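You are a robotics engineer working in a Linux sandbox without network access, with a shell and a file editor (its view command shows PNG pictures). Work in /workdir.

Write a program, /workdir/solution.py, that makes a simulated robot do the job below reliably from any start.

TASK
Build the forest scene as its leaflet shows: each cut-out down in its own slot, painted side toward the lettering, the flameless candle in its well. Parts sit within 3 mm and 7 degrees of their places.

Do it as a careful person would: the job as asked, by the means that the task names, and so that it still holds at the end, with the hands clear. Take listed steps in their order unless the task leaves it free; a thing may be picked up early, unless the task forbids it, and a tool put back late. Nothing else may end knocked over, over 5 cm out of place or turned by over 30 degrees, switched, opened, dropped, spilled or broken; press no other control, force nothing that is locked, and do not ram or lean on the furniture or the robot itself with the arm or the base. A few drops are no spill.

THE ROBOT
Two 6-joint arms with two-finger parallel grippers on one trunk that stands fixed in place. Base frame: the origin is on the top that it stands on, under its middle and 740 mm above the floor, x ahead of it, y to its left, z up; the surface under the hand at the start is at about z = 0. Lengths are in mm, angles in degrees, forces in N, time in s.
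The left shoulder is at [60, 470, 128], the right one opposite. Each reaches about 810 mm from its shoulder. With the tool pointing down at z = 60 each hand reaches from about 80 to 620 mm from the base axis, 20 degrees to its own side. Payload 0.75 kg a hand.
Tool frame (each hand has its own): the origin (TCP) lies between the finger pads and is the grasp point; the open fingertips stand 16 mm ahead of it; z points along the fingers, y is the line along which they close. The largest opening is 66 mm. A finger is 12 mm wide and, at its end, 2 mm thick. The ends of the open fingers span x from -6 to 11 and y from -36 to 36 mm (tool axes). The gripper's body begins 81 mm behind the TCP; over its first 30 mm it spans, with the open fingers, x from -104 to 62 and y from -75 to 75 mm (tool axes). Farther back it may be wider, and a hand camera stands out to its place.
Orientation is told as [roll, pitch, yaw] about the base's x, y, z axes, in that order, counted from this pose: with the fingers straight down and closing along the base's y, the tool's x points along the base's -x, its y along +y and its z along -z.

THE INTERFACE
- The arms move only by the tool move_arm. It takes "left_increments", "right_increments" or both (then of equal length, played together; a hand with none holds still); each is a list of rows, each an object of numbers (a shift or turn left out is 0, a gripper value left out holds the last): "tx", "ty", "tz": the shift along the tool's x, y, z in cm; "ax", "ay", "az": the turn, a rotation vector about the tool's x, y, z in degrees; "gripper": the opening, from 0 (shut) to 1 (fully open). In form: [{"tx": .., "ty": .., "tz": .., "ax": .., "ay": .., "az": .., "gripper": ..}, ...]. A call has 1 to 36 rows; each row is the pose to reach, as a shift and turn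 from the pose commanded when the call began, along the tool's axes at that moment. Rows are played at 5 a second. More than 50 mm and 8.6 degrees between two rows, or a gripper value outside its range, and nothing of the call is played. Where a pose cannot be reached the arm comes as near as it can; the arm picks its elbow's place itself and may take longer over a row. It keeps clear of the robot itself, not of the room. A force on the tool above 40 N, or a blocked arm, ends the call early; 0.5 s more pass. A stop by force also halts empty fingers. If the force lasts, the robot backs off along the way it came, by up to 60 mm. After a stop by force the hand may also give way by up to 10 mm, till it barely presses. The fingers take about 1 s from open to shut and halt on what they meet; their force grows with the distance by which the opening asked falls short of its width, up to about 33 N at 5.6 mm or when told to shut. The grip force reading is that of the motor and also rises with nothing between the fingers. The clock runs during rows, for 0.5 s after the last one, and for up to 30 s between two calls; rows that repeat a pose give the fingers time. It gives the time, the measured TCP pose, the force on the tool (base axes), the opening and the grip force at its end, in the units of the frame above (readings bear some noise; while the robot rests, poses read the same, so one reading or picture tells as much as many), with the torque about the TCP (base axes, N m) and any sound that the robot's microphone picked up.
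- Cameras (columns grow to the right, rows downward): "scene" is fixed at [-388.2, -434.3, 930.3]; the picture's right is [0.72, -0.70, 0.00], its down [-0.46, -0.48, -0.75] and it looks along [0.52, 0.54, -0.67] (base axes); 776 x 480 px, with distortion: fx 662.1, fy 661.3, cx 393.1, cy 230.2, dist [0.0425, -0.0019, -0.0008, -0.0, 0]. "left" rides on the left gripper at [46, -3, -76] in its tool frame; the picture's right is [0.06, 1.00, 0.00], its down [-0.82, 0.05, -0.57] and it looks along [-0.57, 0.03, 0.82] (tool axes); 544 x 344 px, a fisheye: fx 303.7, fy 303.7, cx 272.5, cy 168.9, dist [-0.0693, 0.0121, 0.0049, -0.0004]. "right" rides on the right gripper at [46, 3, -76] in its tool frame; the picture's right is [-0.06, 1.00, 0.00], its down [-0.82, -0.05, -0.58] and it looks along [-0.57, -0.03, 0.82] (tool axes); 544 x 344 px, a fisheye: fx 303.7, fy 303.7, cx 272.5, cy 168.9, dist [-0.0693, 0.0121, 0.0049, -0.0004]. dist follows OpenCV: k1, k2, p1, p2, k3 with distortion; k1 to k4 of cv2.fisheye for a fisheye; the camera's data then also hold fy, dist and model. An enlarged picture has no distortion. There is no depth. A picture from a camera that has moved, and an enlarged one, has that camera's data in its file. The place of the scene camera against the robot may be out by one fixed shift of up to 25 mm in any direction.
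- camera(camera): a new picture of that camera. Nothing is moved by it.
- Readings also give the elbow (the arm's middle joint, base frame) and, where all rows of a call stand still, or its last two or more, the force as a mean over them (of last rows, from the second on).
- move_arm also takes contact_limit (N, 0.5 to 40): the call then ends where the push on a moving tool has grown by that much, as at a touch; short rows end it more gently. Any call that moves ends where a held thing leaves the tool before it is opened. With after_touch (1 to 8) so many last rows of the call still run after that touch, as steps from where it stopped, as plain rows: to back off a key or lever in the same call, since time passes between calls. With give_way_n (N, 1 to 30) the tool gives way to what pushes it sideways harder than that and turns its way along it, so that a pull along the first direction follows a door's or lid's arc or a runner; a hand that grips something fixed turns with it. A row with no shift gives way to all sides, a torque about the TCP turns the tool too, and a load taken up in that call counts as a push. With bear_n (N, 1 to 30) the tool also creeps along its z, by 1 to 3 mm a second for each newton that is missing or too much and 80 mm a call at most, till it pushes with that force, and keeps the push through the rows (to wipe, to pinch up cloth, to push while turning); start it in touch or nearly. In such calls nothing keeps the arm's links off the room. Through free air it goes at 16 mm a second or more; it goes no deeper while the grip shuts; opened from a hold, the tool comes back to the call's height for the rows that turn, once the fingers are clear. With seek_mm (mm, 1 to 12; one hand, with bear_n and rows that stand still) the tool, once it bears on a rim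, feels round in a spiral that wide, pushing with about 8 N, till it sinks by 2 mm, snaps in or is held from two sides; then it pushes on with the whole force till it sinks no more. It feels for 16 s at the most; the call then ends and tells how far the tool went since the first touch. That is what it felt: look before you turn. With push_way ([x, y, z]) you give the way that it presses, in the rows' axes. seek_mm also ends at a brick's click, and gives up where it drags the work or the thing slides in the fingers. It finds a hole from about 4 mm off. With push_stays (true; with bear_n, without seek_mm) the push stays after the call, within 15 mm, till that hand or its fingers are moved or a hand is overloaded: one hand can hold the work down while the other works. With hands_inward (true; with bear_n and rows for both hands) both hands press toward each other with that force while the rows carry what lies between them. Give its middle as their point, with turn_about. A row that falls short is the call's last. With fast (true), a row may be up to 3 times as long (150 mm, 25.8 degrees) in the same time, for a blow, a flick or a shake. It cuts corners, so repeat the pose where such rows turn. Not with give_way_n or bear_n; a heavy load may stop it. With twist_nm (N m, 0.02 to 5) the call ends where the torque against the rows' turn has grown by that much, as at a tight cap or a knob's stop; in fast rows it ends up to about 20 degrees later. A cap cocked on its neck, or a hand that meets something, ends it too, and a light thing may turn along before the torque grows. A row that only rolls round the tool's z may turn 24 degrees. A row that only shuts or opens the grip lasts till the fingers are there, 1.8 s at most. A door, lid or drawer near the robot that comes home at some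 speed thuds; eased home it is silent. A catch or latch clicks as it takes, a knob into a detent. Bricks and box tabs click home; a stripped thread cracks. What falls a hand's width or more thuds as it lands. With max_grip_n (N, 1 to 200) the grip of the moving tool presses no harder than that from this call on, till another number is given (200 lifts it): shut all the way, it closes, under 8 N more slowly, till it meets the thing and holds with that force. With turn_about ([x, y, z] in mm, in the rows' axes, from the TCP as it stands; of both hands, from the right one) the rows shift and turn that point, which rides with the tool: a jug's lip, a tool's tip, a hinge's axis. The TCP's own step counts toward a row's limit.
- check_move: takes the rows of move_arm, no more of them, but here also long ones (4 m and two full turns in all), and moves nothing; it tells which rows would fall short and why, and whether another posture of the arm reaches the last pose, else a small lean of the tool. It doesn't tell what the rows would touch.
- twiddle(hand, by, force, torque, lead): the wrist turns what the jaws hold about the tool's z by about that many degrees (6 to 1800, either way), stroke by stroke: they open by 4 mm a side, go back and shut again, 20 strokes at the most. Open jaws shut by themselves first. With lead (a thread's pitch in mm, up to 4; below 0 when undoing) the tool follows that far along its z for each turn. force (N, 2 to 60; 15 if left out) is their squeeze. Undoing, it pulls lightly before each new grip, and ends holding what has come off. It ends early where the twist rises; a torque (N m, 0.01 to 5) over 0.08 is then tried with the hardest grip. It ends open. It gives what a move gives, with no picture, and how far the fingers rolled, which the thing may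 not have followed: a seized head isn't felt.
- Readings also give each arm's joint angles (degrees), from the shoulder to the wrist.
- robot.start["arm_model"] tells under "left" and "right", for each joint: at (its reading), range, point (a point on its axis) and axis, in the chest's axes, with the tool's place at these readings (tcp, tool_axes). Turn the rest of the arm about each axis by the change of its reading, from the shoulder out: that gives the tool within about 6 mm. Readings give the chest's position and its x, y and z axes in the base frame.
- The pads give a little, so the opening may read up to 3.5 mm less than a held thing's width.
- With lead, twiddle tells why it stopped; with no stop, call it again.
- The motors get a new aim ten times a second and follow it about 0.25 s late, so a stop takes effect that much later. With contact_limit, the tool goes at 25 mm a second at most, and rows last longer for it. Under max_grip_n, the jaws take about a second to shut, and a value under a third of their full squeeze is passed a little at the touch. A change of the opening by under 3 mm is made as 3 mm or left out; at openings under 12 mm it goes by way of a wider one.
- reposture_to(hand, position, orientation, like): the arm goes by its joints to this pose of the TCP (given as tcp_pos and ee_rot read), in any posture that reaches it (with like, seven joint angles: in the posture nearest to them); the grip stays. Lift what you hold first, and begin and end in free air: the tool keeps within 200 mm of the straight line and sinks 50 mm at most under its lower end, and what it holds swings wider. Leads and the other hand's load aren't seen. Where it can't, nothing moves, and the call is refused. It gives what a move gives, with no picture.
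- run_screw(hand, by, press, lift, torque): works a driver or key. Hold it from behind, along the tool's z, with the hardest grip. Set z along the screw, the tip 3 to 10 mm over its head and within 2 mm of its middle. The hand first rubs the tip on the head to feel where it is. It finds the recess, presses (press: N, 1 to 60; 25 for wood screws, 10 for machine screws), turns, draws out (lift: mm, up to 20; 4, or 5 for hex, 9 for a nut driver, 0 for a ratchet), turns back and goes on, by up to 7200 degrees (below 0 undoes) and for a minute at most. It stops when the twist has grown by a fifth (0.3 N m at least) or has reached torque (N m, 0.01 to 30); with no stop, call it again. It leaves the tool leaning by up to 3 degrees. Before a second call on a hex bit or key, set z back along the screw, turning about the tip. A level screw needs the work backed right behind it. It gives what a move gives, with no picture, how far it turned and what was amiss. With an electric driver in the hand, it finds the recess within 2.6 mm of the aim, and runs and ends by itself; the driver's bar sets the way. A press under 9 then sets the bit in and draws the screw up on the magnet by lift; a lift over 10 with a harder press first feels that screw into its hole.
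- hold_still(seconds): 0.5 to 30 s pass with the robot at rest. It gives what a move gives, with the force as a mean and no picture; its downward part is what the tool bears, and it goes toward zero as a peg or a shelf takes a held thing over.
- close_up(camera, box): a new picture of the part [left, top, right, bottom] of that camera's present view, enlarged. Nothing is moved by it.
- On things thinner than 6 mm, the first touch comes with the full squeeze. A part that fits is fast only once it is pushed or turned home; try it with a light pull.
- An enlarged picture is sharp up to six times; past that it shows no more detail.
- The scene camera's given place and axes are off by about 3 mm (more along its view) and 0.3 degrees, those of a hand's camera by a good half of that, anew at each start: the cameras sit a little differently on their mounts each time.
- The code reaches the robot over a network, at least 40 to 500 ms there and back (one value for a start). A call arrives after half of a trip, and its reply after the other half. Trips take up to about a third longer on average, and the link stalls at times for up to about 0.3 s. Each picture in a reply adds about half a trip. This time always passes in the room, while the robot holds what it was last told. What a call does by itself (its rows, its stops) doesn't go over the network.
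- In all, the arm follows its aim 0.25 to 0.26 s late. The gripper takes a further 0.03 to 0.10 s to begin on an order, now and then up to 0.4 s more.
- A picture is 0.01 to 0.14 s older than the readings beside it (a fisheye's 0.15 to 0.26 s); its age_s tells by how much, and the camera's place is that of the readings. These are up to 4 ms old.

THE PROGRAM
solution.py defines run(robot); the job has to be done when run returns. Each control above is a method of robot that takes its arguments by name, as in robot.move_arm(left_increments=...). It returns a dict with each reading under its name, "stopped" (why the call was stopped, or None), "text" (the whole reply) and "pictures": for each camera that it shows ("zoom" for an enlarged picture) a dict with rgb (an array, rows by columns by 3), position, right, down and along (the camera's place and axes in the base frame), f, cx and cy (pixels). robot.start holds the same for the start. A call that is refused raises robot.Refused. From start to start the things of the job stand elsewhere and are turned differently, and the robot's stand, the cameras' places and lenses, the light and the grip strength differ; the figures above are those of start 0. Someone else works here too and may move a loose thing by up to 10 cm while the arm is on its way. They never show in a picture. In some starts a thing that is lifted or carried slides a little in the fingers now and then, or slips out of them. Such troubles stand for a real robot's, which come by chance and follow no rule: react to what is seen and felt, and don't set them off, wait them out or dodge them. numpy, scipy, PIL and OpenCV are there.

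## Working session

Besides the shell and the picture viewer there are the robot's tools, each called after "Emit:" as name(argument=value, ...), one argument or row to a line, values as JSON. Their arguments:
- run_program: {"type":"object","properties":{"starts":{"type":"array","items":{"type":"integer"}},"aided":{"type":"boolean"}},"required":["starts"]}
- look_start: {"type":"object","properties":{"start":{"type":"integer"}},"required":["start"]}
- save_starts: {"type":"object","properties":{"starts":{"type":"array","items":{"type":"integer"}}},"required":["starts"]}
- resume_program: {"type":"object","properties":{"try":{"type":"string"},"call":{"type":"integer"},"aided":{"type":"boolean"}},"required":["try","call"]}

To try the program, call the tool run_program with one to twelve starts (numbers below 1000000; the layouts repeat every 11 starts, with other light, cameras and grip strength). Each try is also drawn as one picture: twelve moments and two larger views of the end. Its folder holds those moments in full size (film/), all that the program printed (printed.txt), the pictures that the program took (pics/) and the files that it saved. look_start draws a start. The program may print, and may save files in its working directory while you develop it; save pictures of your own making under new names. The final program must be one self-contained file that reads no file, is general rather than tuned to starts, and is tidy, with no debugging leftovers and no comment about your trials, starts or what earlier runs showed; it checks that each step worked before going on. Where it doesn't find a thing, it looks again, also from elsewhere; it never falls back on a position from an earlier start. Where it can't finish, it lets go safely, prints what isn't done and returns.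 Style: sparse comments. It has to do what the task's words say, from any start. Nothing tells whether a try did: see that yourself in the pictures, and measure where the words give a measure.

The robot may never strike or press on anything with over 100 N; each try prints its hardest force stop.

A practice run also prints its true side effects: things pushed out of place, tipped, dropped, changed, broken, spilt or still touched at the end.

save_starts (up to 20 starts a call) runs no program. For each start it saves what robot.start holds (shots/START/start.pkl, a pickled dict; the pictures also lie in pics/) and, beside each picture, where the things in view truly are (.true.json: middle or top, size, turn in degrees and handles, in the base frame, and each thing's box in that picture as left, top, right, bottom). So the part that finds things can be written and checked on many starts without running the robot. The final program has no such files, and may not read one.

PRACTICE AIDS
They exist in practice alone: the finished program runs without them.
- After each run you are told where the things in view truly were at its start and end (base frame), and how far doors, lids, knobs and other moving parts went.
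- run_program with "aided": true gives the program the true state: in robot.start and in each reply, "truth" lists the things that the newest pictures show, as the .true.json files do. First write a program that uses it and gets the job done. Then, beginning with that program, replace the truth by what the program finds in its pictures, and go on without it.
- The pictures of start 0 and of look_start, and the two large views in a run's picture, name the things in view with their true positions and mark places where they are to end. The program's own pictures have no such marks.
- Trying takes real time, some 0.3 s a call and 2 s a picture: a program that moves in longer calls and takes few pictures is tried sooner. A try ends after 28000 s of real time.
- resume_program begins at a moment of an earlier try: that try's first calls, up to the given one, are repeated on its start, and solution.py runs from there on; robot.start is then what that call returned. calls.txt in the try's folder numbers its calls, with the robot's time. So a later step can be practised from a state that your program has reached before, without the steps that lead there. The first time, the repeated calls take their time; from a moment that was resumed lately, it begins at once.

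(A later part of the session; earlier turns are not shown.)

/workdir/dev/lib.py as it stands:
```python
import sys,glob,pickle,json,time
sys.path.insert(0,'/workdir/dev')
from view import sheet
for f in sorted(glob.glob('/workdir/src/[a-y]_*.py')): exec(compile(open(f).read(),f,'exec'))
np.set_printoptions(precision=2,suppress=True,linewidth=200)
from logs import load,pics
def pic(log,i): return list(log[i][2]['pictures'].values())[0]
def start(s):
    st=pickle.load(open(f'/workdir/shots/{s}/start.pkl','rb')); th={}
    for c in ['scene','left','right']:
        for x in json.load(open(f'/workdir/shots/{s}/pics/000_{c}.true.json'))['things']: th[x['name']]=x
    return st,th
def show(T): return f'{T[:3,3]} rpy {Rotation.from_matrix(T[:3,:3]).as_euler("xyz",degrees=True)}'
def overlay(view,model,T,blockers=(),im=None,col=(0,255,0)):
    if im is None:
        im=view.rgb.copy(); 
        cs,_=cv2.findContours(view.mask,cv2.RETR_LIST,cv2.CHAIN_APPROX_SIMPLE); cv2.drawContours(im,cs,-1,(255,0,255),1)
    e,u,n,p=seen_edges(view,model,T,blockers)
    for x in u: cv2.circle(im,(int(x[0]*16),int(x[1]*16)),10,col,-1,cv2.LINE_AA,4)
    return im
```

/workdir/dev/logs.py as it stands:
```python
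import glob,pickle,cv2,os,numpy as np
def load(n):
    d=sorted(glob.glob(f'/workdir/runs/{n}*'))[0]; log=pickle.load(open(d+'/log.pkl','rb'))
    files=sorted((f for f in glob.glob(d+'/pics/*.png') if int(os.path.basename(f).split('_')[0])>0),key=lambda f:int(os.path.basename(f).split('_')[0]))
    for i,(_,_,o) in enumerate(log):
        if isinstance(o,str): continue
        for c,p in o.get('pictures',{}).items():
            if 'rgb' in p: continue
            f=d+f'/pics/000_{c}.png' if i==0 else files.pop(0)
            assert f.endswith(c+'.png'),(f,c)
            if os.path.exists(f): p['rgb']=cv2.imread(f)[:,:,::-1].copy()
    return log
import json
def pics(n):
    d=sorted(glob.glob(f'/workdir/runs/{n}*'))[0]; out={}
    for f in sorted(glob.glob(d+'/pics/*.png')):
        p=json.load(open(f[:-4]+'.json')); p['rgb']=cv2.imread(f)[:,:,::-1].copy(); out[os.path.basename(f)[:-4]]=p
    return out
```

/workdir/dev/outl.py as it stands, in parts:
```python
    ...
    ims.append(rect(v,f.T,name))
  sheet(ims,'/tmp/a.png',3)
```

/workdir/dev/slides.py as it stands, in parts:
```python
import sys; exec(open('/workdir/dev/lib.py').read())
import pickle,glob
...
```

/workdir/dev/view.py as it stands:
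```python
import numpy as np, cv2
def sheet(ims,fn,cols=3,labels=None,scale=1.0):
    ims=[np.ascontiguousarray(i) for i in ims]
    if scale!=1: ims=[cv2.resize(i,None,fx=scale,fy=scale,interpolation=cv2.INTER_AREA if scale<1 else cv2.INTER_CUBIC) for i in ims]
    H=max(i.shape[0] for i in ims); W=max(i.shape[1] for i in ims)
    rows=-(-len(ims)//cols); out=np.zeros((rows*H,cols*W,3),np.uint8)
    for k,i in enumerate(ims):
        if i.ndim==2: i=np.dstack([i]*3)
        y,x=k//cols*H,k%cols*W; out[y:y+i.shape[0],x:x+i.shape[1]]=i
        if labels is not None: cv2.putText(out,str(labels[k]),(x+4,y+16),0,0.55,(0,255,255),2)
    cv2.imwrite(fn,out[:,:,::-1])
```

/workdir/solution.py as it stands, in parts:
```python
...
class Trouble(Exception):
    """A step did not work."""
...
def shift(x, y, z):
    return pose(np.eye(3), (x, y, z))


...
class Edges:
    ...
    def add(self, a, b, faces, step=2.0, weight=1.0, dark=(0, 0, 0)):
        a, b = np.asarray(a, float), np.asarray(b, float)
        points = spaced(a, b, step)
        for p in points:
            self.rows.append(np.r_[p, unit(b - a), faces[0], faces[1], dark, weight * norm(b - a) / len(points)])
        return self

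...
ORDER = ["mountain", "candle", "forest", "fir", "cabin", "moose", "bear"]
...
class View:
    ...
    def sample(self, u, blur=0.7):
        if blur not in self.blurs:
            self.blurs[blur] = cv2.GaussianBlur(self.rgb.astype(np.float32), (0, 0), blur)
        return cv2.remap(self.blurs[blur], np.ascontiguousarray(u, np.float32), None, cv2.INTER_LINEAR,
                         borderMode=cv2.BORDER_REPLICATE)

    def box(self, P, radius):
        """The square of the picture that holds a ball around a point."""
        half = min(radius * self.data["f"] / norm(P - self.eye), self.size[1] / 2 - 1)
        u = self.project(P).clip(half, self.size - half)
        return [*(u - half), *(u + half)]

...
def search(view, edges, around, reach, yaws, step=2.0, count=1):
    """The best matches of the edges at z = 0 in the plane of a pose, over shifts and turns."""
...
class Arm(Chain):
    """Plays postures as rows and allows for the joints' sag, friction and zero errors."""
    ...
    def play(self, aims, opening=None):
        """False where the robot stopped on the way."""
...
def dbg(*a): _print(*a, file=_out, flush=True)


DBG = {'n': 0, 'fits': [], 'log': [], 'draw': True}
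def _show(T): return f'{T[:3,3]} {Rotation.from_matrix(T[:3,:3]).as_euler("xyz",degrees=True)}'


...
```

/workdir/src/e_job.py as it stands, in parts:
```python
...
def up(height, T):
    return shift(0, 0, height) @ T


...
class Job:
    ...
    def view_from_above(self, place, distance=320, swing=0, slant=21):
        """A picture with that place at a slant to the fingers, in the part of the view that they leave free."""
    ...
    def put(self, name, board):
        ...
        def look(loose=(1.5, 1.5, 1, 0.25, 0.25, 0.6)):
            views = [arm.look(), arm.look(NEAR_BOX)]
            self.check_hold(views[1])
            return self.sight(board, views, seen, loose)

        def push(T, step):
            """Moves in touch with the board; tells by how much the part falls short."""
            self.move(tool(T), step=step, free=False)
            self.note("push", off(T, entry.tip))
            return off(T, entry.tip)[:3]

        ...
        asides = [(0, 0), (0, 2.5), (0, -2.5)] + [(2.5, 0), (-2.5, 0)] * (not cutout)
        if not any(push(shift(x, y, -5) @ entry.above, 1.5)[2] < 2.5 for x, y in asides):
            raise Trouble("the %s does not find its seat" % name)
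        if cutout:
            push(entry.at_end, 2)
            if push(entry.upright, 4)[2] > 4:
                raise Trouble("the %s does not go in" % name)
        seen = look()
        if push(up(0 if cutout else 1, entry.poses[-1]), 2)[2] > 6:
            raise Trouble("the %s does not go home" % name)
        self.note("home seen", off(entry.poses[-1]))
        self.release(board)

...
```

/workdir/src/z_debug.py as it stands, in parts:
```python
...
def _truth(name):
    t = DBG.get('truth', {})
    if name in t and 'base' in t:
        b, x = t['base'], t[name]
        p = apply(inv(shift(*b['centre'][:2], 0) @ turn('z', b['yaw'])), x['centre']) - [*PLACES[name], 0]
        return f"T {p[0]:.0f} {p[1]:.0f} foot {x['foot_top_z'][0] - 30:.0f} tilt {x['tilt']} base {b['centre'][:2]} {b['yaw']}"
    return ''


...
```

View /workdir/runs/018_start9/film.png

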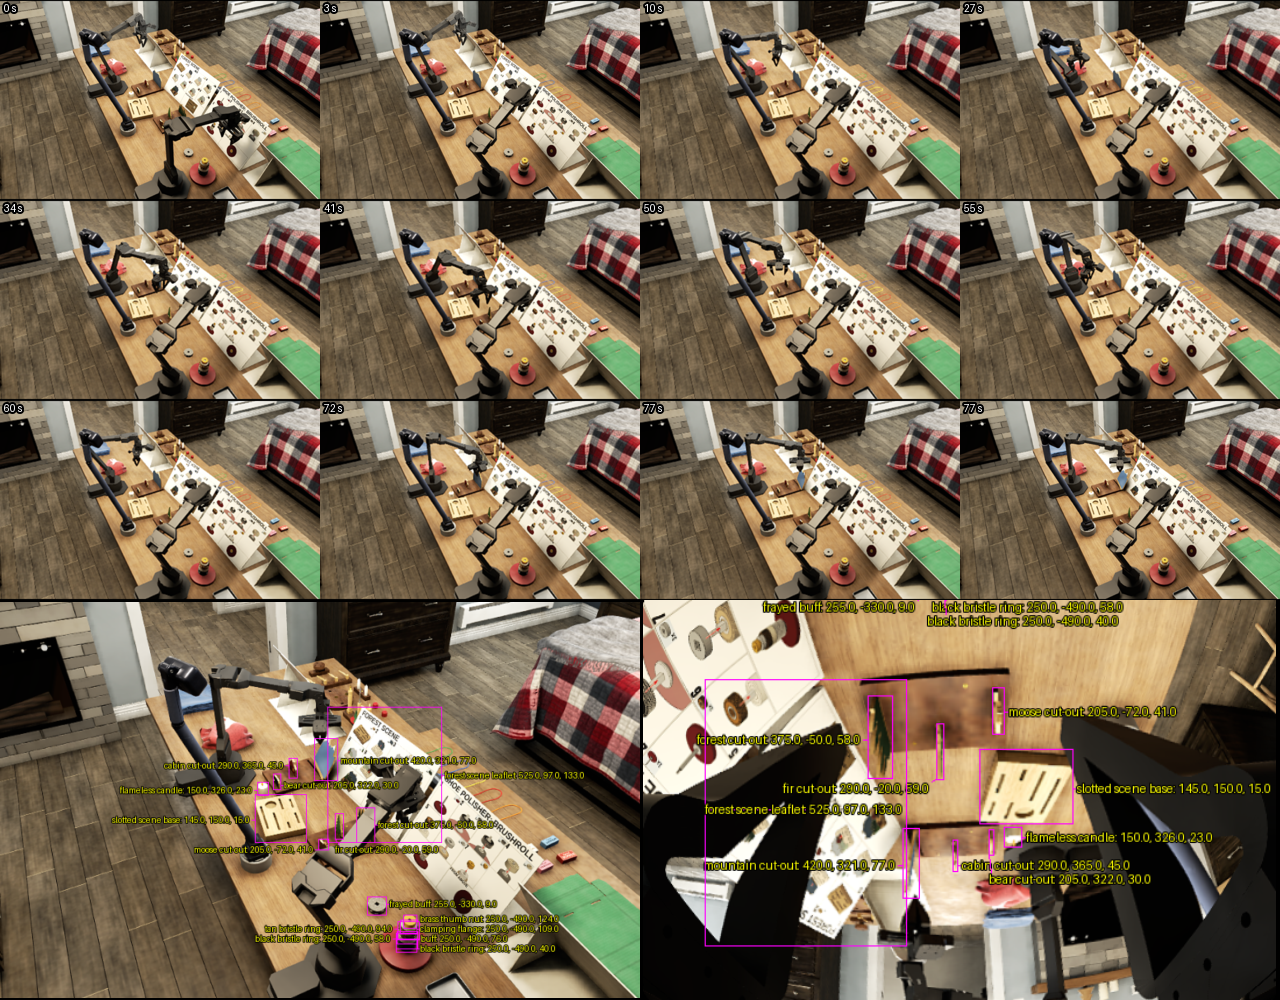

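```bash
cd /workdir && python3 - <<'E'
import re
s=open('src/e_job.py').read()
old=s[s.index("        if push(up(0 if cutout else 1, entry.poses[-1]), 2)[2] > 6:"):s.index('        self.note("home seen"')]
s=s.replace(old,"        push(up(0 if cutout else 1, entry.poses[-1]), 2)\n")
open('src/e_job.py','w').write(s)
E
cat > dev/x_drop.py <<'E'


# ---- development only: lets go of parts on purpose
import random, re
_m = re.search(r'start(\d+)', os.getcwd())
dbg('cwd', os.getcwd(), os.listdir('.'))
_follow = Arm.follow
_init = Job.__init__


def _init2(self, robot):
    _init(self, robot); DBG['job'] = self
    rng = random.Random(int(sum(robot.start['left_tcp_pos']) * 10) + SALT)
    DBG['plan'] = PLAN(rng)
    dbg('drop plan', DBG['plan'])


Job.__init__ = _init2


def _follow2(self, path, opening=None, rest=2, free=True):
    job = DBG['job']
    if self is job.arm and job.held in DBG['plan']:
        left = DBG['plan'][job.held]
        if left < len(path) or not free:
            del DBG['plan'][job.held]
            _follow(self, path[:left + 1] if free else [self.goal], None, 0)
            job.note('LET GO', job.held, _show(self.T))
            self.play([self.aim] * 2, self.width + 10)
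            self.play([self.aim] * 3, 0)
            return False
        DBG['plan'][job.held] -= len(path)
    return _follow(self, path, opening, rest, free)


Arm.follow = _follow2
E
cat > dev/x_look.py <<'E'


def _find2(self, name):
    if name in DBG.setdefault('looked', set()):
        raise Trouble('lost')
    DBG['looked'].add(name)
    t = DBG['truth'][name]
    P = shift(*np.clip(t['centre'][:2], (100, -100), (420, 520)), 0)
    for swing in (0, 70, -70):
        v = self.view_from_above(P, 290, swing)
        t = DBG['truth'][name]
        c = self.arm.look(v.box(np.array(t['centre'], float), 110))
        DBG.setdefault('samples', []).append(dict(name=name, truth=t, whole=(v.data, v.T, v.tool), close=(c.data, c.T, c.tool),
            boards=[(b.T, dict(b.holds)) for b in (self.base, *self.racks)], loose=dict(self.loose)))
    self.note('RESTS', name, t)
    pickle.dump(DBG['samples'], open('samples.pkl', 'wb'))
    raise Trouble('lost')


_find = Job.find
Job.find = lambda self, name: _find(self, name) if name == 'candle' and (name in DBG['plan'] or not DBG['had']) else _find2(self, name)
_init3 = Job.__init__
def _init4(self, robot):
    _init3(self, robot); DBG['had'] = 'candle' in DBG['plan']
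Job.__init__ = _init4
TRIES = 2
SALT = 0
PLAN = lambda rng: {name: rng.randrange(3, 75) for name in rng.sample(ORDER, 4)}
E
cat src/*.py dev/x_drop.py dev/x_look.py > solution.py; python3 -c "import ast;ast.parse(open('solution.py').read())"
```

```text
(no output)
```

Emit:
run_program(
  starts=[0,1,2,3,4,5,6,7],
  aided=true,
)

```text
start 0: the program ran to its end; ended at 541 s after 279 calls; force stops 0; side effects: none; picture: runs/026_start0/film.png
truly, at the start (base frame, mm): slotted scene base middle [186.0, 163.0, 15.0], turned -34.0 degrees; mountain cut-out middle [375.0, 350.0, 77.0], turned -90.0 degrees; forest cut-out middle [375.0, -50.0, 58.0], turned -90.0 degrees; fir cut-out middle [290.0, -20.0, 59.0], turned -90.0 degrees; cabin cut-out middle [290.0, 365.0, 45.0], turned -90.0 degrees; moose cut-out middle [205.0, -73.0, 41.0], turned -90.0 degrees; bear cut-out middle [205.0, 322.0, 30.0], turned -90.0 degrees; flameless candle middle [399.0, 178.0, 23.0], turned -154.0 degrees; forest scene leaflet middle [548.0, 133.0, 133.0], turned -92.0 degrees; frayed buff middle [255.0, -330.0, 9.0], turned -70.0 degrees; brushroll leaflet middle [544.0, -350.0, 133.0], turned -90.0 degrees
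truly, at the end (base frame, mm): slotted scene base middle [186.0, 163.0, 15.0], turned -34.0 degrees; mountain cut-out middle [322.0, 261.0, 16.0], turned 164.0 degrees; forest cut-out middle [169.0, 196.0, 70.0], turned -33.0 degrees; fir cut-out middle [398.0, 137.0, 3.0], turned -59.0 degrees; cabin cut-out middle [219.0, 119.0, 57.0], turned -33.0 degrees; moose cut-out middle [295.0, 228.0, 17.0], turned -3.0 degrees; bear cut-out middle [192.0, 94.0, 42.0], turned -34.0 degrees; flameless candle middle [244.0, 146.0, 41.0], turned 23.0 degrees; brass thumb nut middle [250.0, -490.0, 124.0], turned -66.0 degrees; clamping flange middle [250.0, -490.0, 109.0], turned -90.0 degrees; tan bristle ring middle [250.0, -490.0, 94.0], turned -90.0 degrees; buff middle [250.0, -490.0, 76.0], turned -90.0 degrees; black bristle ring middle [250.0, -490.0, 58.0], turned -90.0 degrees; frayed buff middle [255.0, -330.0, 9.0], turned -70.0 degrees; black bristle ring middle [250.0, -490.0, 40.0], turned -90.0 degrees; brushroll stand middle [250.0, -490.0, 65.0], turned -90.0 degrees
Trouble: the mountain has slipped out of the fingers
Trouble: lost
Trouble: the candle is not where it was
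Trouble: the candle has slipped out of the fingers
Trouble: the fir has slipped out of the fingers
Trouble: lost
Trouble: the moose has slipped out of the fingers
Trouble: lost
Not done: mountain, candle, fir, moose

start 1: the program ran to its end; ended at 514 s after 301 calls; force stops 0; side effects: none; picture: runs/026_start1/film.png
truly, at the start (base frame, mm): slotted scene base middle [115.0, 198.0, 15.0], turned 147.0 degrees; mountain cut-out middle [375.0, 400.0, 77.0], turned -90.0 degrees; forest cut-out middle [375.0, 0.0, 58.0], turned -90.0 degrees; fir cut-out middle [290.0, 30.0, 59.0], turned -90.0 degrees; cabin cut-out middle [290.0, 415.0, 45.0], turned -90.0 degrees; moose cut-out middle [205.0, -23.0, 41.0], turned -90.0 degrees; bear cut-out middle [205.0, 372.0, 30.0], turned -90.0 degrees; flameless candle middle [287.0, 220.0, 23.0], turned 167.0 degrees; forest scene leaflet middle [541.0, 288.0, 133.0], turned -91.0 degrees; frayed buff middle [255.0, -280.0, 9.0], turned -70.0 degrees; brushroll leaflet middle [544.0, -300.0, 133.0], turned -90.0 degrees; carousel post middle [690.0, 533.0, 80.0], turned 90.0 degrees
truly, at the end (base frame, mm): slotted scene base middle [113.0, 200.0, 15.0], turned 148.0 degrees; mountain cut-out middle [85.0, 154.0, 89.0], turned 148.0 degrees; forest cut-out middle [130.0, 168.0, 70.0], turned 148.0 degrees; fir cut-out middle [175.0, 183.0, 71.0], turned 148.0 degrees; cabin cut-out middle [101.0, 270.0, 33.0], turned 165.0 degrees; moose cut-out middle [236.0, 162.0, 17.0], turned -149.0 degrees; bear cut-out middle [322.0, 216.0, 3.0], turned 108.0 degrees; flameless candle middle [55.0, 216.0, 41.0], turned -149.0 degrees; forest scene leaflet middle [541.0, 288.0, 133.0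], turned -91.0 degrees; brass thumb nut middle [250.0, -439.0, 124.0], turned -136.0 degrees; clamping flange middle [251.0, -439.0, 109.0], turned -91.0 degrees; tan bristle ring middle [251.0, -439.0, 94.0], turned -91.0 degrees; buff middle [250.0, -439.0, 76.0], turned -91.0 degrees; black bristle ring middle [250.0, -440.0, 58.0], turned -91.0 degrees; black bristle ring middle [250.0, -440.0, 40.0], turned -91.0 degrees; frayed buff middle [255.0, -280.0, 9.0], turned -70.0 degrees
Trouble: the candle has slipped out of the fingers
Trouble: lost
Trouble: the cabin has slipped out of the fingers
Trouble: lost
Trouble: the moose has slipped out of the fingers
Trouble: lost
Trouble: the bear has slipped out of the fingers
Trouble: lost
Not done: candle, cabin, moose, bear

start 2: the program crashed; ended at 184 s after 92 calls; force stops 0; side effects: scene light is still touched; picture: runs/026_start2/film.png
truly, at the start (base frame, mm): slotted scene base middle [169.0, 214.0, 15.0], turned -179.0 degrees; mountain cut-out middle [375.0, 400.0, 77.0], turned -90.0 degrees; forest cut-out middle [375.0, 0.0, 58.0], turned -90.0 degrees; fir cut-out middle [290.0, 30.0, 59.0], turned -90.0 degrees; cabin cut-out middle [290.0, 415.0, 45.0], turned -90.0 degrees; moose cut-out middle [205.0, -22.0, 41.0], turned -90.0 degrees; bear cut-out middle [205.0, 372.0, 30.0], turned -90.0 degrees; flameless candle middle [356.0, 262.0, 23.0], turned 31.0 degrees; brass thumb nut middle [250.0, -440.0, 124.0], turned -60.0 degrees; clamping flange middle [250.0, -440.0, 109.0], turned -90.0 degrees; tan bristle ring middle [250.0, -440.0, 94.0], turned -90.0 degrees; buff middle [250.0, -440.0, 76.0], turned -90.0 degrees; black bristle ring middle [250.0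, -440.0, 58.0], turned -90.0 degrees; black bristle ring middle [250.0, -440.0, 40.0], turned -90.0 degrees; brushroll stand middle [250.0, -440.0, 65.0], turned -90.0 degrees; brushroll leaflet middle [544.0, -300.0, 133.0], turned -90.0 degrees
truly, at the end (base frame, mm): slotted scene base middle [169.0, 214.0, 15.0], turned -179.0 degrees; mountain cut-out middle [184.0, 290.0, 33.0], turned -174.0 degrees; forest cut-out middle [375.0, 0.0, 58.0], turned -90.0 degrees; fir cut-out middle [290.0, 30.0, 59.0], turned -90.0 degrees; cabin cut-out middle [290.0, 415.0, 45.0], turned -90.0 degrees; moose cut-out middle [205.0, -22.0, 41.0], turned -90.0 degrees; bear cut-out middle [203.0, 373.0, 30.0], turned -90.0 degrees; flameless candle middle [241.0, -96.0, 202.0], turned -145.0 degrees; brass thumb nut middle [250.0, -440.0, 124.0], turned -60.0 degrees; clamping flange middle [250.0, -440.0, 109.0], turned -90.0 degrees; tan bristle ring middle [250.0, -440.0, 94.0], turned -90.0 degrees; frayed buff middle [255.0, -280.0, 9.0], turned -70.0 degrees; buff middle [250.0, -440.0, 76.0], turned -90.0 degrees; black bristle ring middle [250.0, -440.0, 58.0], turned -90.0 degrees; black bristle ring middle [250.0, -440.0, 40.0], turned -90.0 degrees; brushroll stand middle [250.0, -440.0, 65.0], turned -90.0 degrees
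Trouble: the mountain has slipped out of the fingers
Trouble: lost
Trouble: the base is not where it was
Trouble: the base is not found
Traceback (most recent call last):
  File "solution.py", line 1423, in run
    _run(_Rec(robot))
    ~~~~^^^^^^^^^^^^^
  File "solution.py", line 1303, in run
    Job(robot).work()
    ~~~~~~~~~~~~~~~^^
  File "solution.py", line 1296, in work
    if self.held and not tries[name] and not self.attempt(self.put_back):
                                             ~~~~~~~~~~~~^^^^^^^^^^^^^^^
  File "solution.py", line 1277, in attempt
    step(*args)
    ~~~~^^^^^^^
  File "solution.py", line 1273, in put_back
    self.put(self.held, next(rack for rack in self.racks if self.held in rack.seats))
                        ~~~~^^^^^^^^^^^^^^^^^^^^^^^^^^^^^^^^^^^^^^^^^^^^^^^^^^^^^^^^
StopIteration

start 3: the program ran to its end; ended at 616 s after 257 calls; force stops 0; side effects: none; picture: runs/026_start3/film.png
truly, at the start (base frame, mm): slotted scene base middle [130.0, 184.0, 15.0], turned 105.0 degrees; mountain cut-out middle [375.0, 400.0, 77.0], turned -90.0 degrees; forest cut-out middle [375.0, 0.0, 58.0], turned -90.0 degrees; fir cut-out middle [290.0, 30.0, 59.0], turned -90.0 degrees; cabin cut-out middle [290.0, 415.0, 45.0], turned -90.0 degrees; moose cut-out middle [205.0, -22.0, 41.0], turned -90.0 degrees; bear cut-out middle [205.0, 372.0, 30.0], turned -90.0 degrees; flameless candle middle [329.0, 216.0, 23.0], turned 168.0 degrees; brass thumb nut middle [250.0, -440.0, 124.0], turned -62.0 degrees; clamping flange middle [250.0, -440.0, 109.0], turned -90.0 degrees; tan bristle ring middle [250.0, -440.0, 94.0], turned -90.0 degrees; buff middle [250.0, -440.0, 76.0], turned -90.0 degrees; black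 bristle ring middle [250.0, -440.0, 58.0], turned -90.0 degrees; black bristle ring middle [250.0, -440.0, 40.0], turned -90.0 degrees; brushroll stand middle [250.0, -440.0, 65.0], turned -90.0 degrees; brushroll leaflet middle [544.0, -300.0, 133.0], turned -90.0 degrees
truly, at the end (base frame, mm): slotted scene base middle [130.0, 184.0, 15.0], turned 105.0 degrees; mountain cut-out middle [78.0, 169.0, 89.0], turned 105.0 degrees; forest cut-out middle [121.0, 148.0, 70.0], turned 105.0 degrees; fir cut-out middle [163.0, 129.0, 71.0], turned 105.0 degrees; cabin cut-out middle [35.0, 309.0, 3.0], turned -25.0 degrees; moose cut-out middle [157.0, 354.0, 12.0], turned 86.0 degrees; bear cut-out middle [158.0, 189.0, 54.0], turned 106.0 degrees; flameless candle middle [344.0, 117.0, 23.0], turned 121.0 degrees; brass thumb nut middle [250.0, -440.0, 124.0], turned -62.0 degrees; clamping flange middle [250.0, -440.0, 109.0], turned -90.0 degrees; tan bristle ring middle [250.0, -440.0, 94.0], turned -90.0 degrees; buff middle [250.0, -440.0, 76.0], turned -90.0 degrees; black bristle ring middle [250.0, -440.0, 58.0], turned -90.0 degrees; forest scene leaflet middle [509.0, 283.0, 133.0], turned -87.0 degrees; black bristle ring middle [250.0, -440.0, 40.0], turned -90.0 degrees; frayed buff middle [255.0, -280.0, 9.0], turned -70.0 degrees
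Trouble: the candle has slipped out of the fingers
Trouble: lost
Trouble: the cabin has slipped out of the fingers
Trouble: lost
Trouble: the moose has slipped out of the fingers
Trouble: lost
Trouble: the bear has slipped out of the fingers
Trouble: lost
Not done: candle, cabin, moose, bear

start 4: the program ran to its end; ended at 458 s after 230 calls; force stops 2, the hardest at 42 N; side effects: none; picture: runs/026_start4/film.png
truly, at the start (base frame, mm): slotted scene base middle [177.0, 212.0, 15.0], turned -38.0 degrees; mountain cut-out middle [375.0, 400.0, 77.0], turned -90.0 degrees; forest cut-out middle [375.0, 0.0, 58.0], turned -90.0 degrees; fir cut-out middle [290.0, 30.0, 59.0], turned -90.0 degrees; cabin cut-out middle [290.0, 415.0, 45.0], turned -90.0 degrees; moose cut-out middle [205.0, -22.0, 41.0], turned -90.0 degrees; bear cut-out middle [205.0, 372.0, 30.0], turned -90.0 degrees; flameless candle middle [347.0, 166.0, 23.0], turned -108.0 degrees; brass thumb nut middle [250.0, -441.0, 124.0], turned -69.0 degrees; clamping flange middle [250.0, -441.0, 109.0], turned -90.0 degrees; tan bristle ring middle [250.0, -440.0, 94.0], turned -90.0 degrees; buff middle [250.0, -440.0, 76.0], turned -90.0 degrees; black bristle ring middle [250.0, -441.0, 58.0], turned -90.0 degrees; black bristle ring middle [250.0, -441.0, 40.0], turned -90.0 degrees; brushroll stand middle [250.0, -441.0, 65.0], turned -90.0 degrees; brushroll leaflet middle [544.0, -300.0, 133.0], turned -90.0 degrees
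truly, at the end (base frame, mm): slotted scene base middle [177.0, 212.0, 15.0], turned -38.0 degrees; mountain cut-out middle [210.0, 255.0, 89.0], turned -38.0 degrees; forest cut-out middle [304.0, 109.0, 12.0], turned -119.0 degrees; fir cut-out middle [284.0, 29.0, 59.0], turned -90.0 degrees; cabin cut-out middle [207.0, 166.0, 57.0], turned -38.0 degrees; moose cut-out middle [118.0, 189.0, 53.0], turned -38.0 degrees; bear cut-out middle [378.0, 277.0, 3.0], turned -65.0 degrees; flameless candle middle [319.0, 183.0, 23.0], turned -129.0 degrees; forest scene leaflet middle [530.0, 173.0, 133.0], turned -90.0 degrees; brass thumb nut middle [250.0, -441.0, 124.0], turned -69.0 degrees; clamping flange middle [250.0, -441.0, 109.0], turned -90.0 degrees; tan bristle ring middle [250.0, -440.0, 94.0], turned -90.0 degrees; buff middle [250.0, -440.0, 76.0], turned -90.0 degrees; black bristle ring middle [250.0, -441.0, 58.0], turned -90.0 degrees; black bristle ring middle [250.0, -441.0, 40.0], turned -90.0 degrees; frayed buff middle [255.0, -280.0, 9.0], turned -70.0 degrees
Trouble: the candle has slipped out of the fingers
Trouble: lost
Trouble: the forest has slipped out of the fingers
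Trouble: lost
Trouble: the arm was stopped on its way
Trouble: the arm was stopped on its way
Trouble: the bear has slipped out of the fingers
Trouble: lost
Not done: candle, forest, fir, bear

start 5: the program ran to its end; ended at 473 s after 272 calls; force stops 0; side effects: none; picture: runs/026_start5/film.png
truly, at the start (base frame, mm): slotted scene base middle [98.0, 176.0, 15.0], turned -50.0 degrees; mountain cut-out middle [375.0, 400.0, 77.0], turned -90.0 degrees; forest cut-out middle [375.0, 0.0, 58.0], turned -90.0 degrees; fir cut-out middle [290.0, 30.0, 59.0], turned -90.0 degrees; cabin cut-out middle [290.0, 415.0, 45.0], turned -90.0 degrees; moose cut-out middle [205.0, -22.0, 41.0], turned -90.0 degrees; bear cut-out middle [205.0, 372.0, 30.0], turned -90.0 degrees; flameless candle middle [336.0, 173.0, 23.0], turned -159.0 degrees; brass thumb nut middle [250.0, -440.0, 124.0], turned -66.0 degrees; clamping flange middle [250.0, -441.0, 109.0], turned -90.0 degrees; tan bristle ring middle [250.0, -441.0, 94.0], turned -90.0 degrees; buff middle [250.0, -441.0, 76.0], turned -90.0 degrees; black bristle ring middle [250.0, -441.0, 58.0], turned -90.0 degrees; black bristle ring middle [250.0, -441.0, 40.0], turned -90.0 degrees; brushroll stand middle [250.0, -440.0, 65.0], turned -90.0 degrees; brushroll leaflet middle [544.0, -300.0, 133.0], turned -90.0 degrees
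truly, at the end (base frame, mm): slotted scene base middle [98.0, 176.0, 15.0], turned -50.0 degrees; mountain cut-out middle [-48.0, 251.0, 21.0], turned 98.0 degrees; forest cut-out middle [365.0, 392.0, 68.0], turned -135.0 degrees; fir cut-out middle [44.0, 211.0, 71.0], turned -50.0 degrees; cabin cut-out middle [260.0, 125.0, 3.0], turned 175.0 degrees; moose cut-out middle [36.0, 165.0, 53.0], turned -50.0 degrees; bear cut-out middle [85.0, 107.0, 42.0], turned -50.0 degrees; flameless candle middle [149.0, 143.0, 41.0], turned 144.0 degrees; brass thumb nut middle [250.0, -440.0, 124.0], turned -66.0 degrees; clamping flange middle [250.0, -441.0, 109.0], turned -90.0 degrees; tan bristle ring middle [250.0, -441.0, 94.0], turned -90.0 degrees; buff middle [250.0, -441.0, 76.0], turned -90.0 degrees; black bristle ring middle [250.0, -441.0, 58.0], turned -90.0 degrees; black bristle ring middle [250.0, -441.0, 40.0], turned -90.0 degrees; frayed buff middle [255.0, -280.0, 9.0], turned -70.0 degrees; brushroll stand middle [250.0, -440.0, 65.0], turned -90.0 degrees
Trouble: the mountain has slipped out of the fingers
Trouble: lost
Trouble: the candle is not where it was
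Trouble: the forest has slipped out of the fingers
Trouble: lost
Trouble: the arm was stopped on its way
Trouble: the cabin has slipped out of the fingers
Trouble: lost
Not done: mountain, forest, cabin

start 6: the program ran to its end; ended at 542 s after 263 calls; force stops 1, the hardest at 45 N; side effects: none; picture: runs/026_start6/film.png
truly, at the start (base frame, mm): slotted scene base middle [136.0, 209.0, 15.0], turned -50.0 degrees; mountain cut-out middle [375.0, 400.0, 77.0], turned -90.0 degrees; forest cut-out middle [375.0, 0.0, 58.0], turned -90.0 degrees; fir cut-out middle [290.0, 30.0, 59.0], turned -90.0 degrees; cabin cut-out middle [290.0, 415.0, 45.0], turned -90.0 degrees; moose cut-out middle [205.0, -22.0, 41.0], turned -90.0 degrees; bear cut-out middle [205.0, 372.0, 30.0], turned -90.0 degrees; flameless candle middle [139.0, -16.0, 23.0], turned 10.0 degrees; forest scene leaflet middle [536.0, 268.0, 133.0], turned -97.0 degrees; frayed buff middle [255.0, -280.0, 9.0], turned -70.0 degrees; brushroll leaflet middle [544.0, -300.0, 133.0], turned -90.0 degrees
truly, at the end (base frame, mm): slotted scene base middle [136.0, 209.0, 15.0], turned -50.0 degrees; mountain cut-out middle [353.0, 128.0, 12.0], turned -91.0 degrees; forest cut-out middle [223.0, 145.0, 33.0], turned -91.0 degrees; fir cut-out middle [144.0, 271.0, 33.0], turned 170.0 degrees; cabin cut-out middle [155.0, 157.0, 57.0], turned -50.0 degrees; moose cut-out middle [74.0, 199.0, 53.0], turned -50.0 degrees; bear cut-out middle [247.0, 261.0, 3.0], turned -109.0 degrees; flameless candle middle [186.0, 176.0, 41.0], turned -39.0 degrees; brass thumb nut middle [250.0, -439.0, 124.0], turned -136.0 degrees; clamping flange middle [251.0, -439.0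, 109.0], turned -91.0 degrees; tan bristle ring middle [251.0, -439.0, 94.0], turned -91.0 degrees; forest scene leaflet middle [538.0, 268.0, 133.0], turned -96.0 degrees; buff middle [250.0, -439.0, 76.0], turned -91.0 degrees; black bristle ring middle [250.0, -439.0, 58.0], turned -90.0 degrees; black bristle ring middle [250.0, -439.0, 40.0], turned -90.0 degrees; frayed buff middle [255.0, -280.0, 9.0], turned -70.0 degrees
Trouble: the mountain has slipped out of the fingers
Trouble: lost
Trouble: the arm was stopped on its way
Trouble: the forest has slipped out of the fingers
Trouble: the fir has slipped out of the fingers
Trouble: lost
Trouble: the candle is not found
Trouble: the bear has slipped out of the fingers
Trouble: lost
Not done: mountain, candle, forest, fir, bear

start 7: the program ran to its end; ended at 636 s after 289 calls; force stops 2, the hardest at 43 N; side effects: none; picture: runs/026_start7/film.png
truly, at the start (base frame, mm): slotted scene base middle [204.0, 203.0, 15.0], turned -53.0 degrees; mountain cut-out middle [375.0, 400.0, 77.0], turned -90.0 degrees; forest cut-out middle [375.0, 0.0, 58.0], turned -90.0 degrees; fir cut-out middle [290.0, 30.0, 59.0], turned -90.0 degrees; cabin cut-out middle [290.0, 415.0, 45.0], turned -90.0 degrees; moose cut-out middle [205.0, -22.0, 41.0], turned -90.0 degrees; bear cut-out middle [205.0, 372.0, 30.0], turned -90.0 degrees; flameless candle middle [369.0, 129.0, 23.0], turned 76.0 degrees; brass thumb nut middle [250.0, -441.0, 124.0], turned -64.0 degrees; clamping flange middle [250.0, -440.0, 109.0], turned -90.0 degrees; tan bristle ring middle [250.0, -440.0, 94.0], turned -90.0 degrees; buff middle [250.0, -440.0, 76.0], turned -90.0 degrees; black bristle ring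 middle [250.0, -440.0, 58.0], turned -90.0 degrees; black bristle ring middle [250.0, -440.0, 40.0], turned -90.0 degrees; brushroll stand middle [250.0, -441.0, 65.0], turned -90.0 degrees; brushroll leaflet middle [544.0, -300.0, 133.0], turned -90.0 degrees
truly, at the end (base frame, mm): slotted scene base middle [204.0, 203.0, 15.0], turned -53.0 degrees; mountain cut-out middle [247.0, 235.0, 89.0], turned -53.0 degrees; forest cut-out middle [311.0, 141.0, 27.0], turned 29.0 degrees; fir cut-out middle [296.0, 30.0, 59.0], turned -90.0 degrees; cabin cut-out middle [220.0, 149.0, 57.0], turned -53.0 degrees; moose cut-out middle [240.0, 182.0, 59.0], turned -72.0 degrees; bear cut-out middle [187.0, 136.0, 42.0], turned -53.0 degrees; flameless candle middle [254.0, 168.0, 41.0], turned 40.0 degrees; brass thumb nut middle [250.0, -441.0, 124.0], turned -64.0 degrees; clamping flange middle [250.0, -440.0, 109.0], turned -90.0 degrees; tan bristle ring middle [250.0, -440.0, 94.0], turned -90.0 degrees; buff middle [250.0, -440.0, 76.0], turned -90.0 degrees; black bristle ring middle [250.0, -440.0, 58.0], turned -90.0 degrees; black bristle ring middle [250.0, -440.0, 40.0], turned -90.0 degrees; frayed buff middle [255.0, -280.0, 9.0], turned -70.0 degrees; brushroll stand middle [250.0, -441.0, 65.0], turned -90.0 degrees
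Trouble: the candle has slipped out of the fingers
Trouble: lost
Trouble: the forest has slipped out of the fingers
Trouble: lost
Trouble: the arm was stopped on its way
Trouble: the arm was stopped on its way
Trouble: the base is not where it was
Trouble: the moose has slipped out of the fingers
Trouble: lost
Not done: candle, forest, fir, moose
```

```bash
cd /workdir && grep -h 'cwd' runs/026_start0/debug.txt | cut -c1-150; cat > /tmp/d1.py <<'E'
exec(open('/workdir/dev/lib.py').read())
ims=[]
for f in sorted(glob.glob('/workdir/runs/026_*/samples.pkl')):
    S=pickle.load(open(f,'rb'))
    for s in S[::3]:
        t=s['truth']; print(len(ims),f.split('/')[-2],s['name'],t['centre'],t['yaw'],t['tilt'],t['foot_top_z'])
        im=cv2.resize(s['close'][0]['rgb'],(320,320)); cv2.putText(im,f"{len(ims)} {s['name']}",(4,16),0,0.55,(255,0,255),2); ims.append(im)
print(t)
while len(ims)%6: ims.append(ims[0]*0)
cv2.imwrite('/tmp/a.png',np.vstack([np.hstack(ims[i:i+6]) for i in range(0,len(ims),6)])[:,:,::-1])
E
timeout 100 python3 /tmp/d1.py
```

```text
cwd /workdir/runs/026_start0 ['.link', 'solution.py', 'debug.txt', 'printed.txt', 'pics']
0 026_start0 mountain [322.0, 261.0, 16.0] 164.0 81 [-1.0, 34.0]
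1 026_start0 fir [398.0, 137.0, 3.0] -59.0 90 [0.0, 6.0]
2 026_start0 moose [295.0, 228.0, 17.0] -3.0 81 [8.0, 26.0]
3 026_start1 candle [56.0, 215.0, 41.0] -150.0 0 [18.0, 64.0]
4 026_start1 cabin [101.0, 270.0, 33.0] 165.0 90 [30.0, 36.0]
5 026_start1 moose [236.0, 162.0, 17.0] -149.0 116 [-8.0, 42.0]
6 026_start1 bear [322.0, 216.0, 3.0] 108.0 90 [0.0, 6.0]
7 026_start2 mountain [193.0, 219.0, 101.0] -170.0 0 [30.0, 172.0]
8 026_start3 candle [344.0, 117.0, 23.0] 121.0 0 [0.0, 46.0]
9 026_start3 cabin [35.0, 309.0, 3.0] -25.0 90 [0.0, 6.0]
10 026_start3 moose [157.0, 354.0, 12.0] 86.0 105 [-1.0, 24.0]
11 026_start3 bear [158.0, 189.0, 54.0] 106.0 0 [30.0, 78.0]
12 026_start4 candle [319.0, 183.0, 23.0] -129.0 0 [0.0, 46.0]
13 026_start4 forest [304.0, 109.0, 12.0] -119.0 95 [-4.0, 28.0]
14 026_start4 bear [378.0, 277.0, 3.0] -65.0 90 [0.0, 6.0]
15 026_start5 mountain [-48.0, 251.0, 21.0] 98.0 69 [-10.0, 53.0]
16 026_start5 forest [365.0, 392.0, 68.0] -135.0 0 [16.0, 120.0]
17 026_start5 cabin [260.0, 125.0, 3.0] 175.0 90 [0.0, 6.0]
18 026_start6 mountain [353.0, 128.0, 12.0] -91.0 90 [0.0, 24.0]
19 026_start6 fir [144.0, 271.0, 33.0] 170.0 90 [30.0, 36.0]
20 026_start6 bear [247.0, 261.0, 3.0] -109.0 90 [0.0, 6.0]
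21 026_start7 candle [253.0, 168.0, 41.0] 39.0 0 [18.0, 64.0]
22 026_start7 forest [311.0, 141.0, 27.0] 29.0 62 [0.0, 54.0]
23 026_start7 moose [240.0, 182.0, 59.0] -72.0 43 [29.0, 88.0]
{'name': 'moose cut-out', 'centre': [240.0, 182.0, 59.0], 'size': [59.0, 6.0, 69.0], 'yaw': -72.0, 'tilt': 43, 'foot_top_z': [29.0, 88.0]}
```

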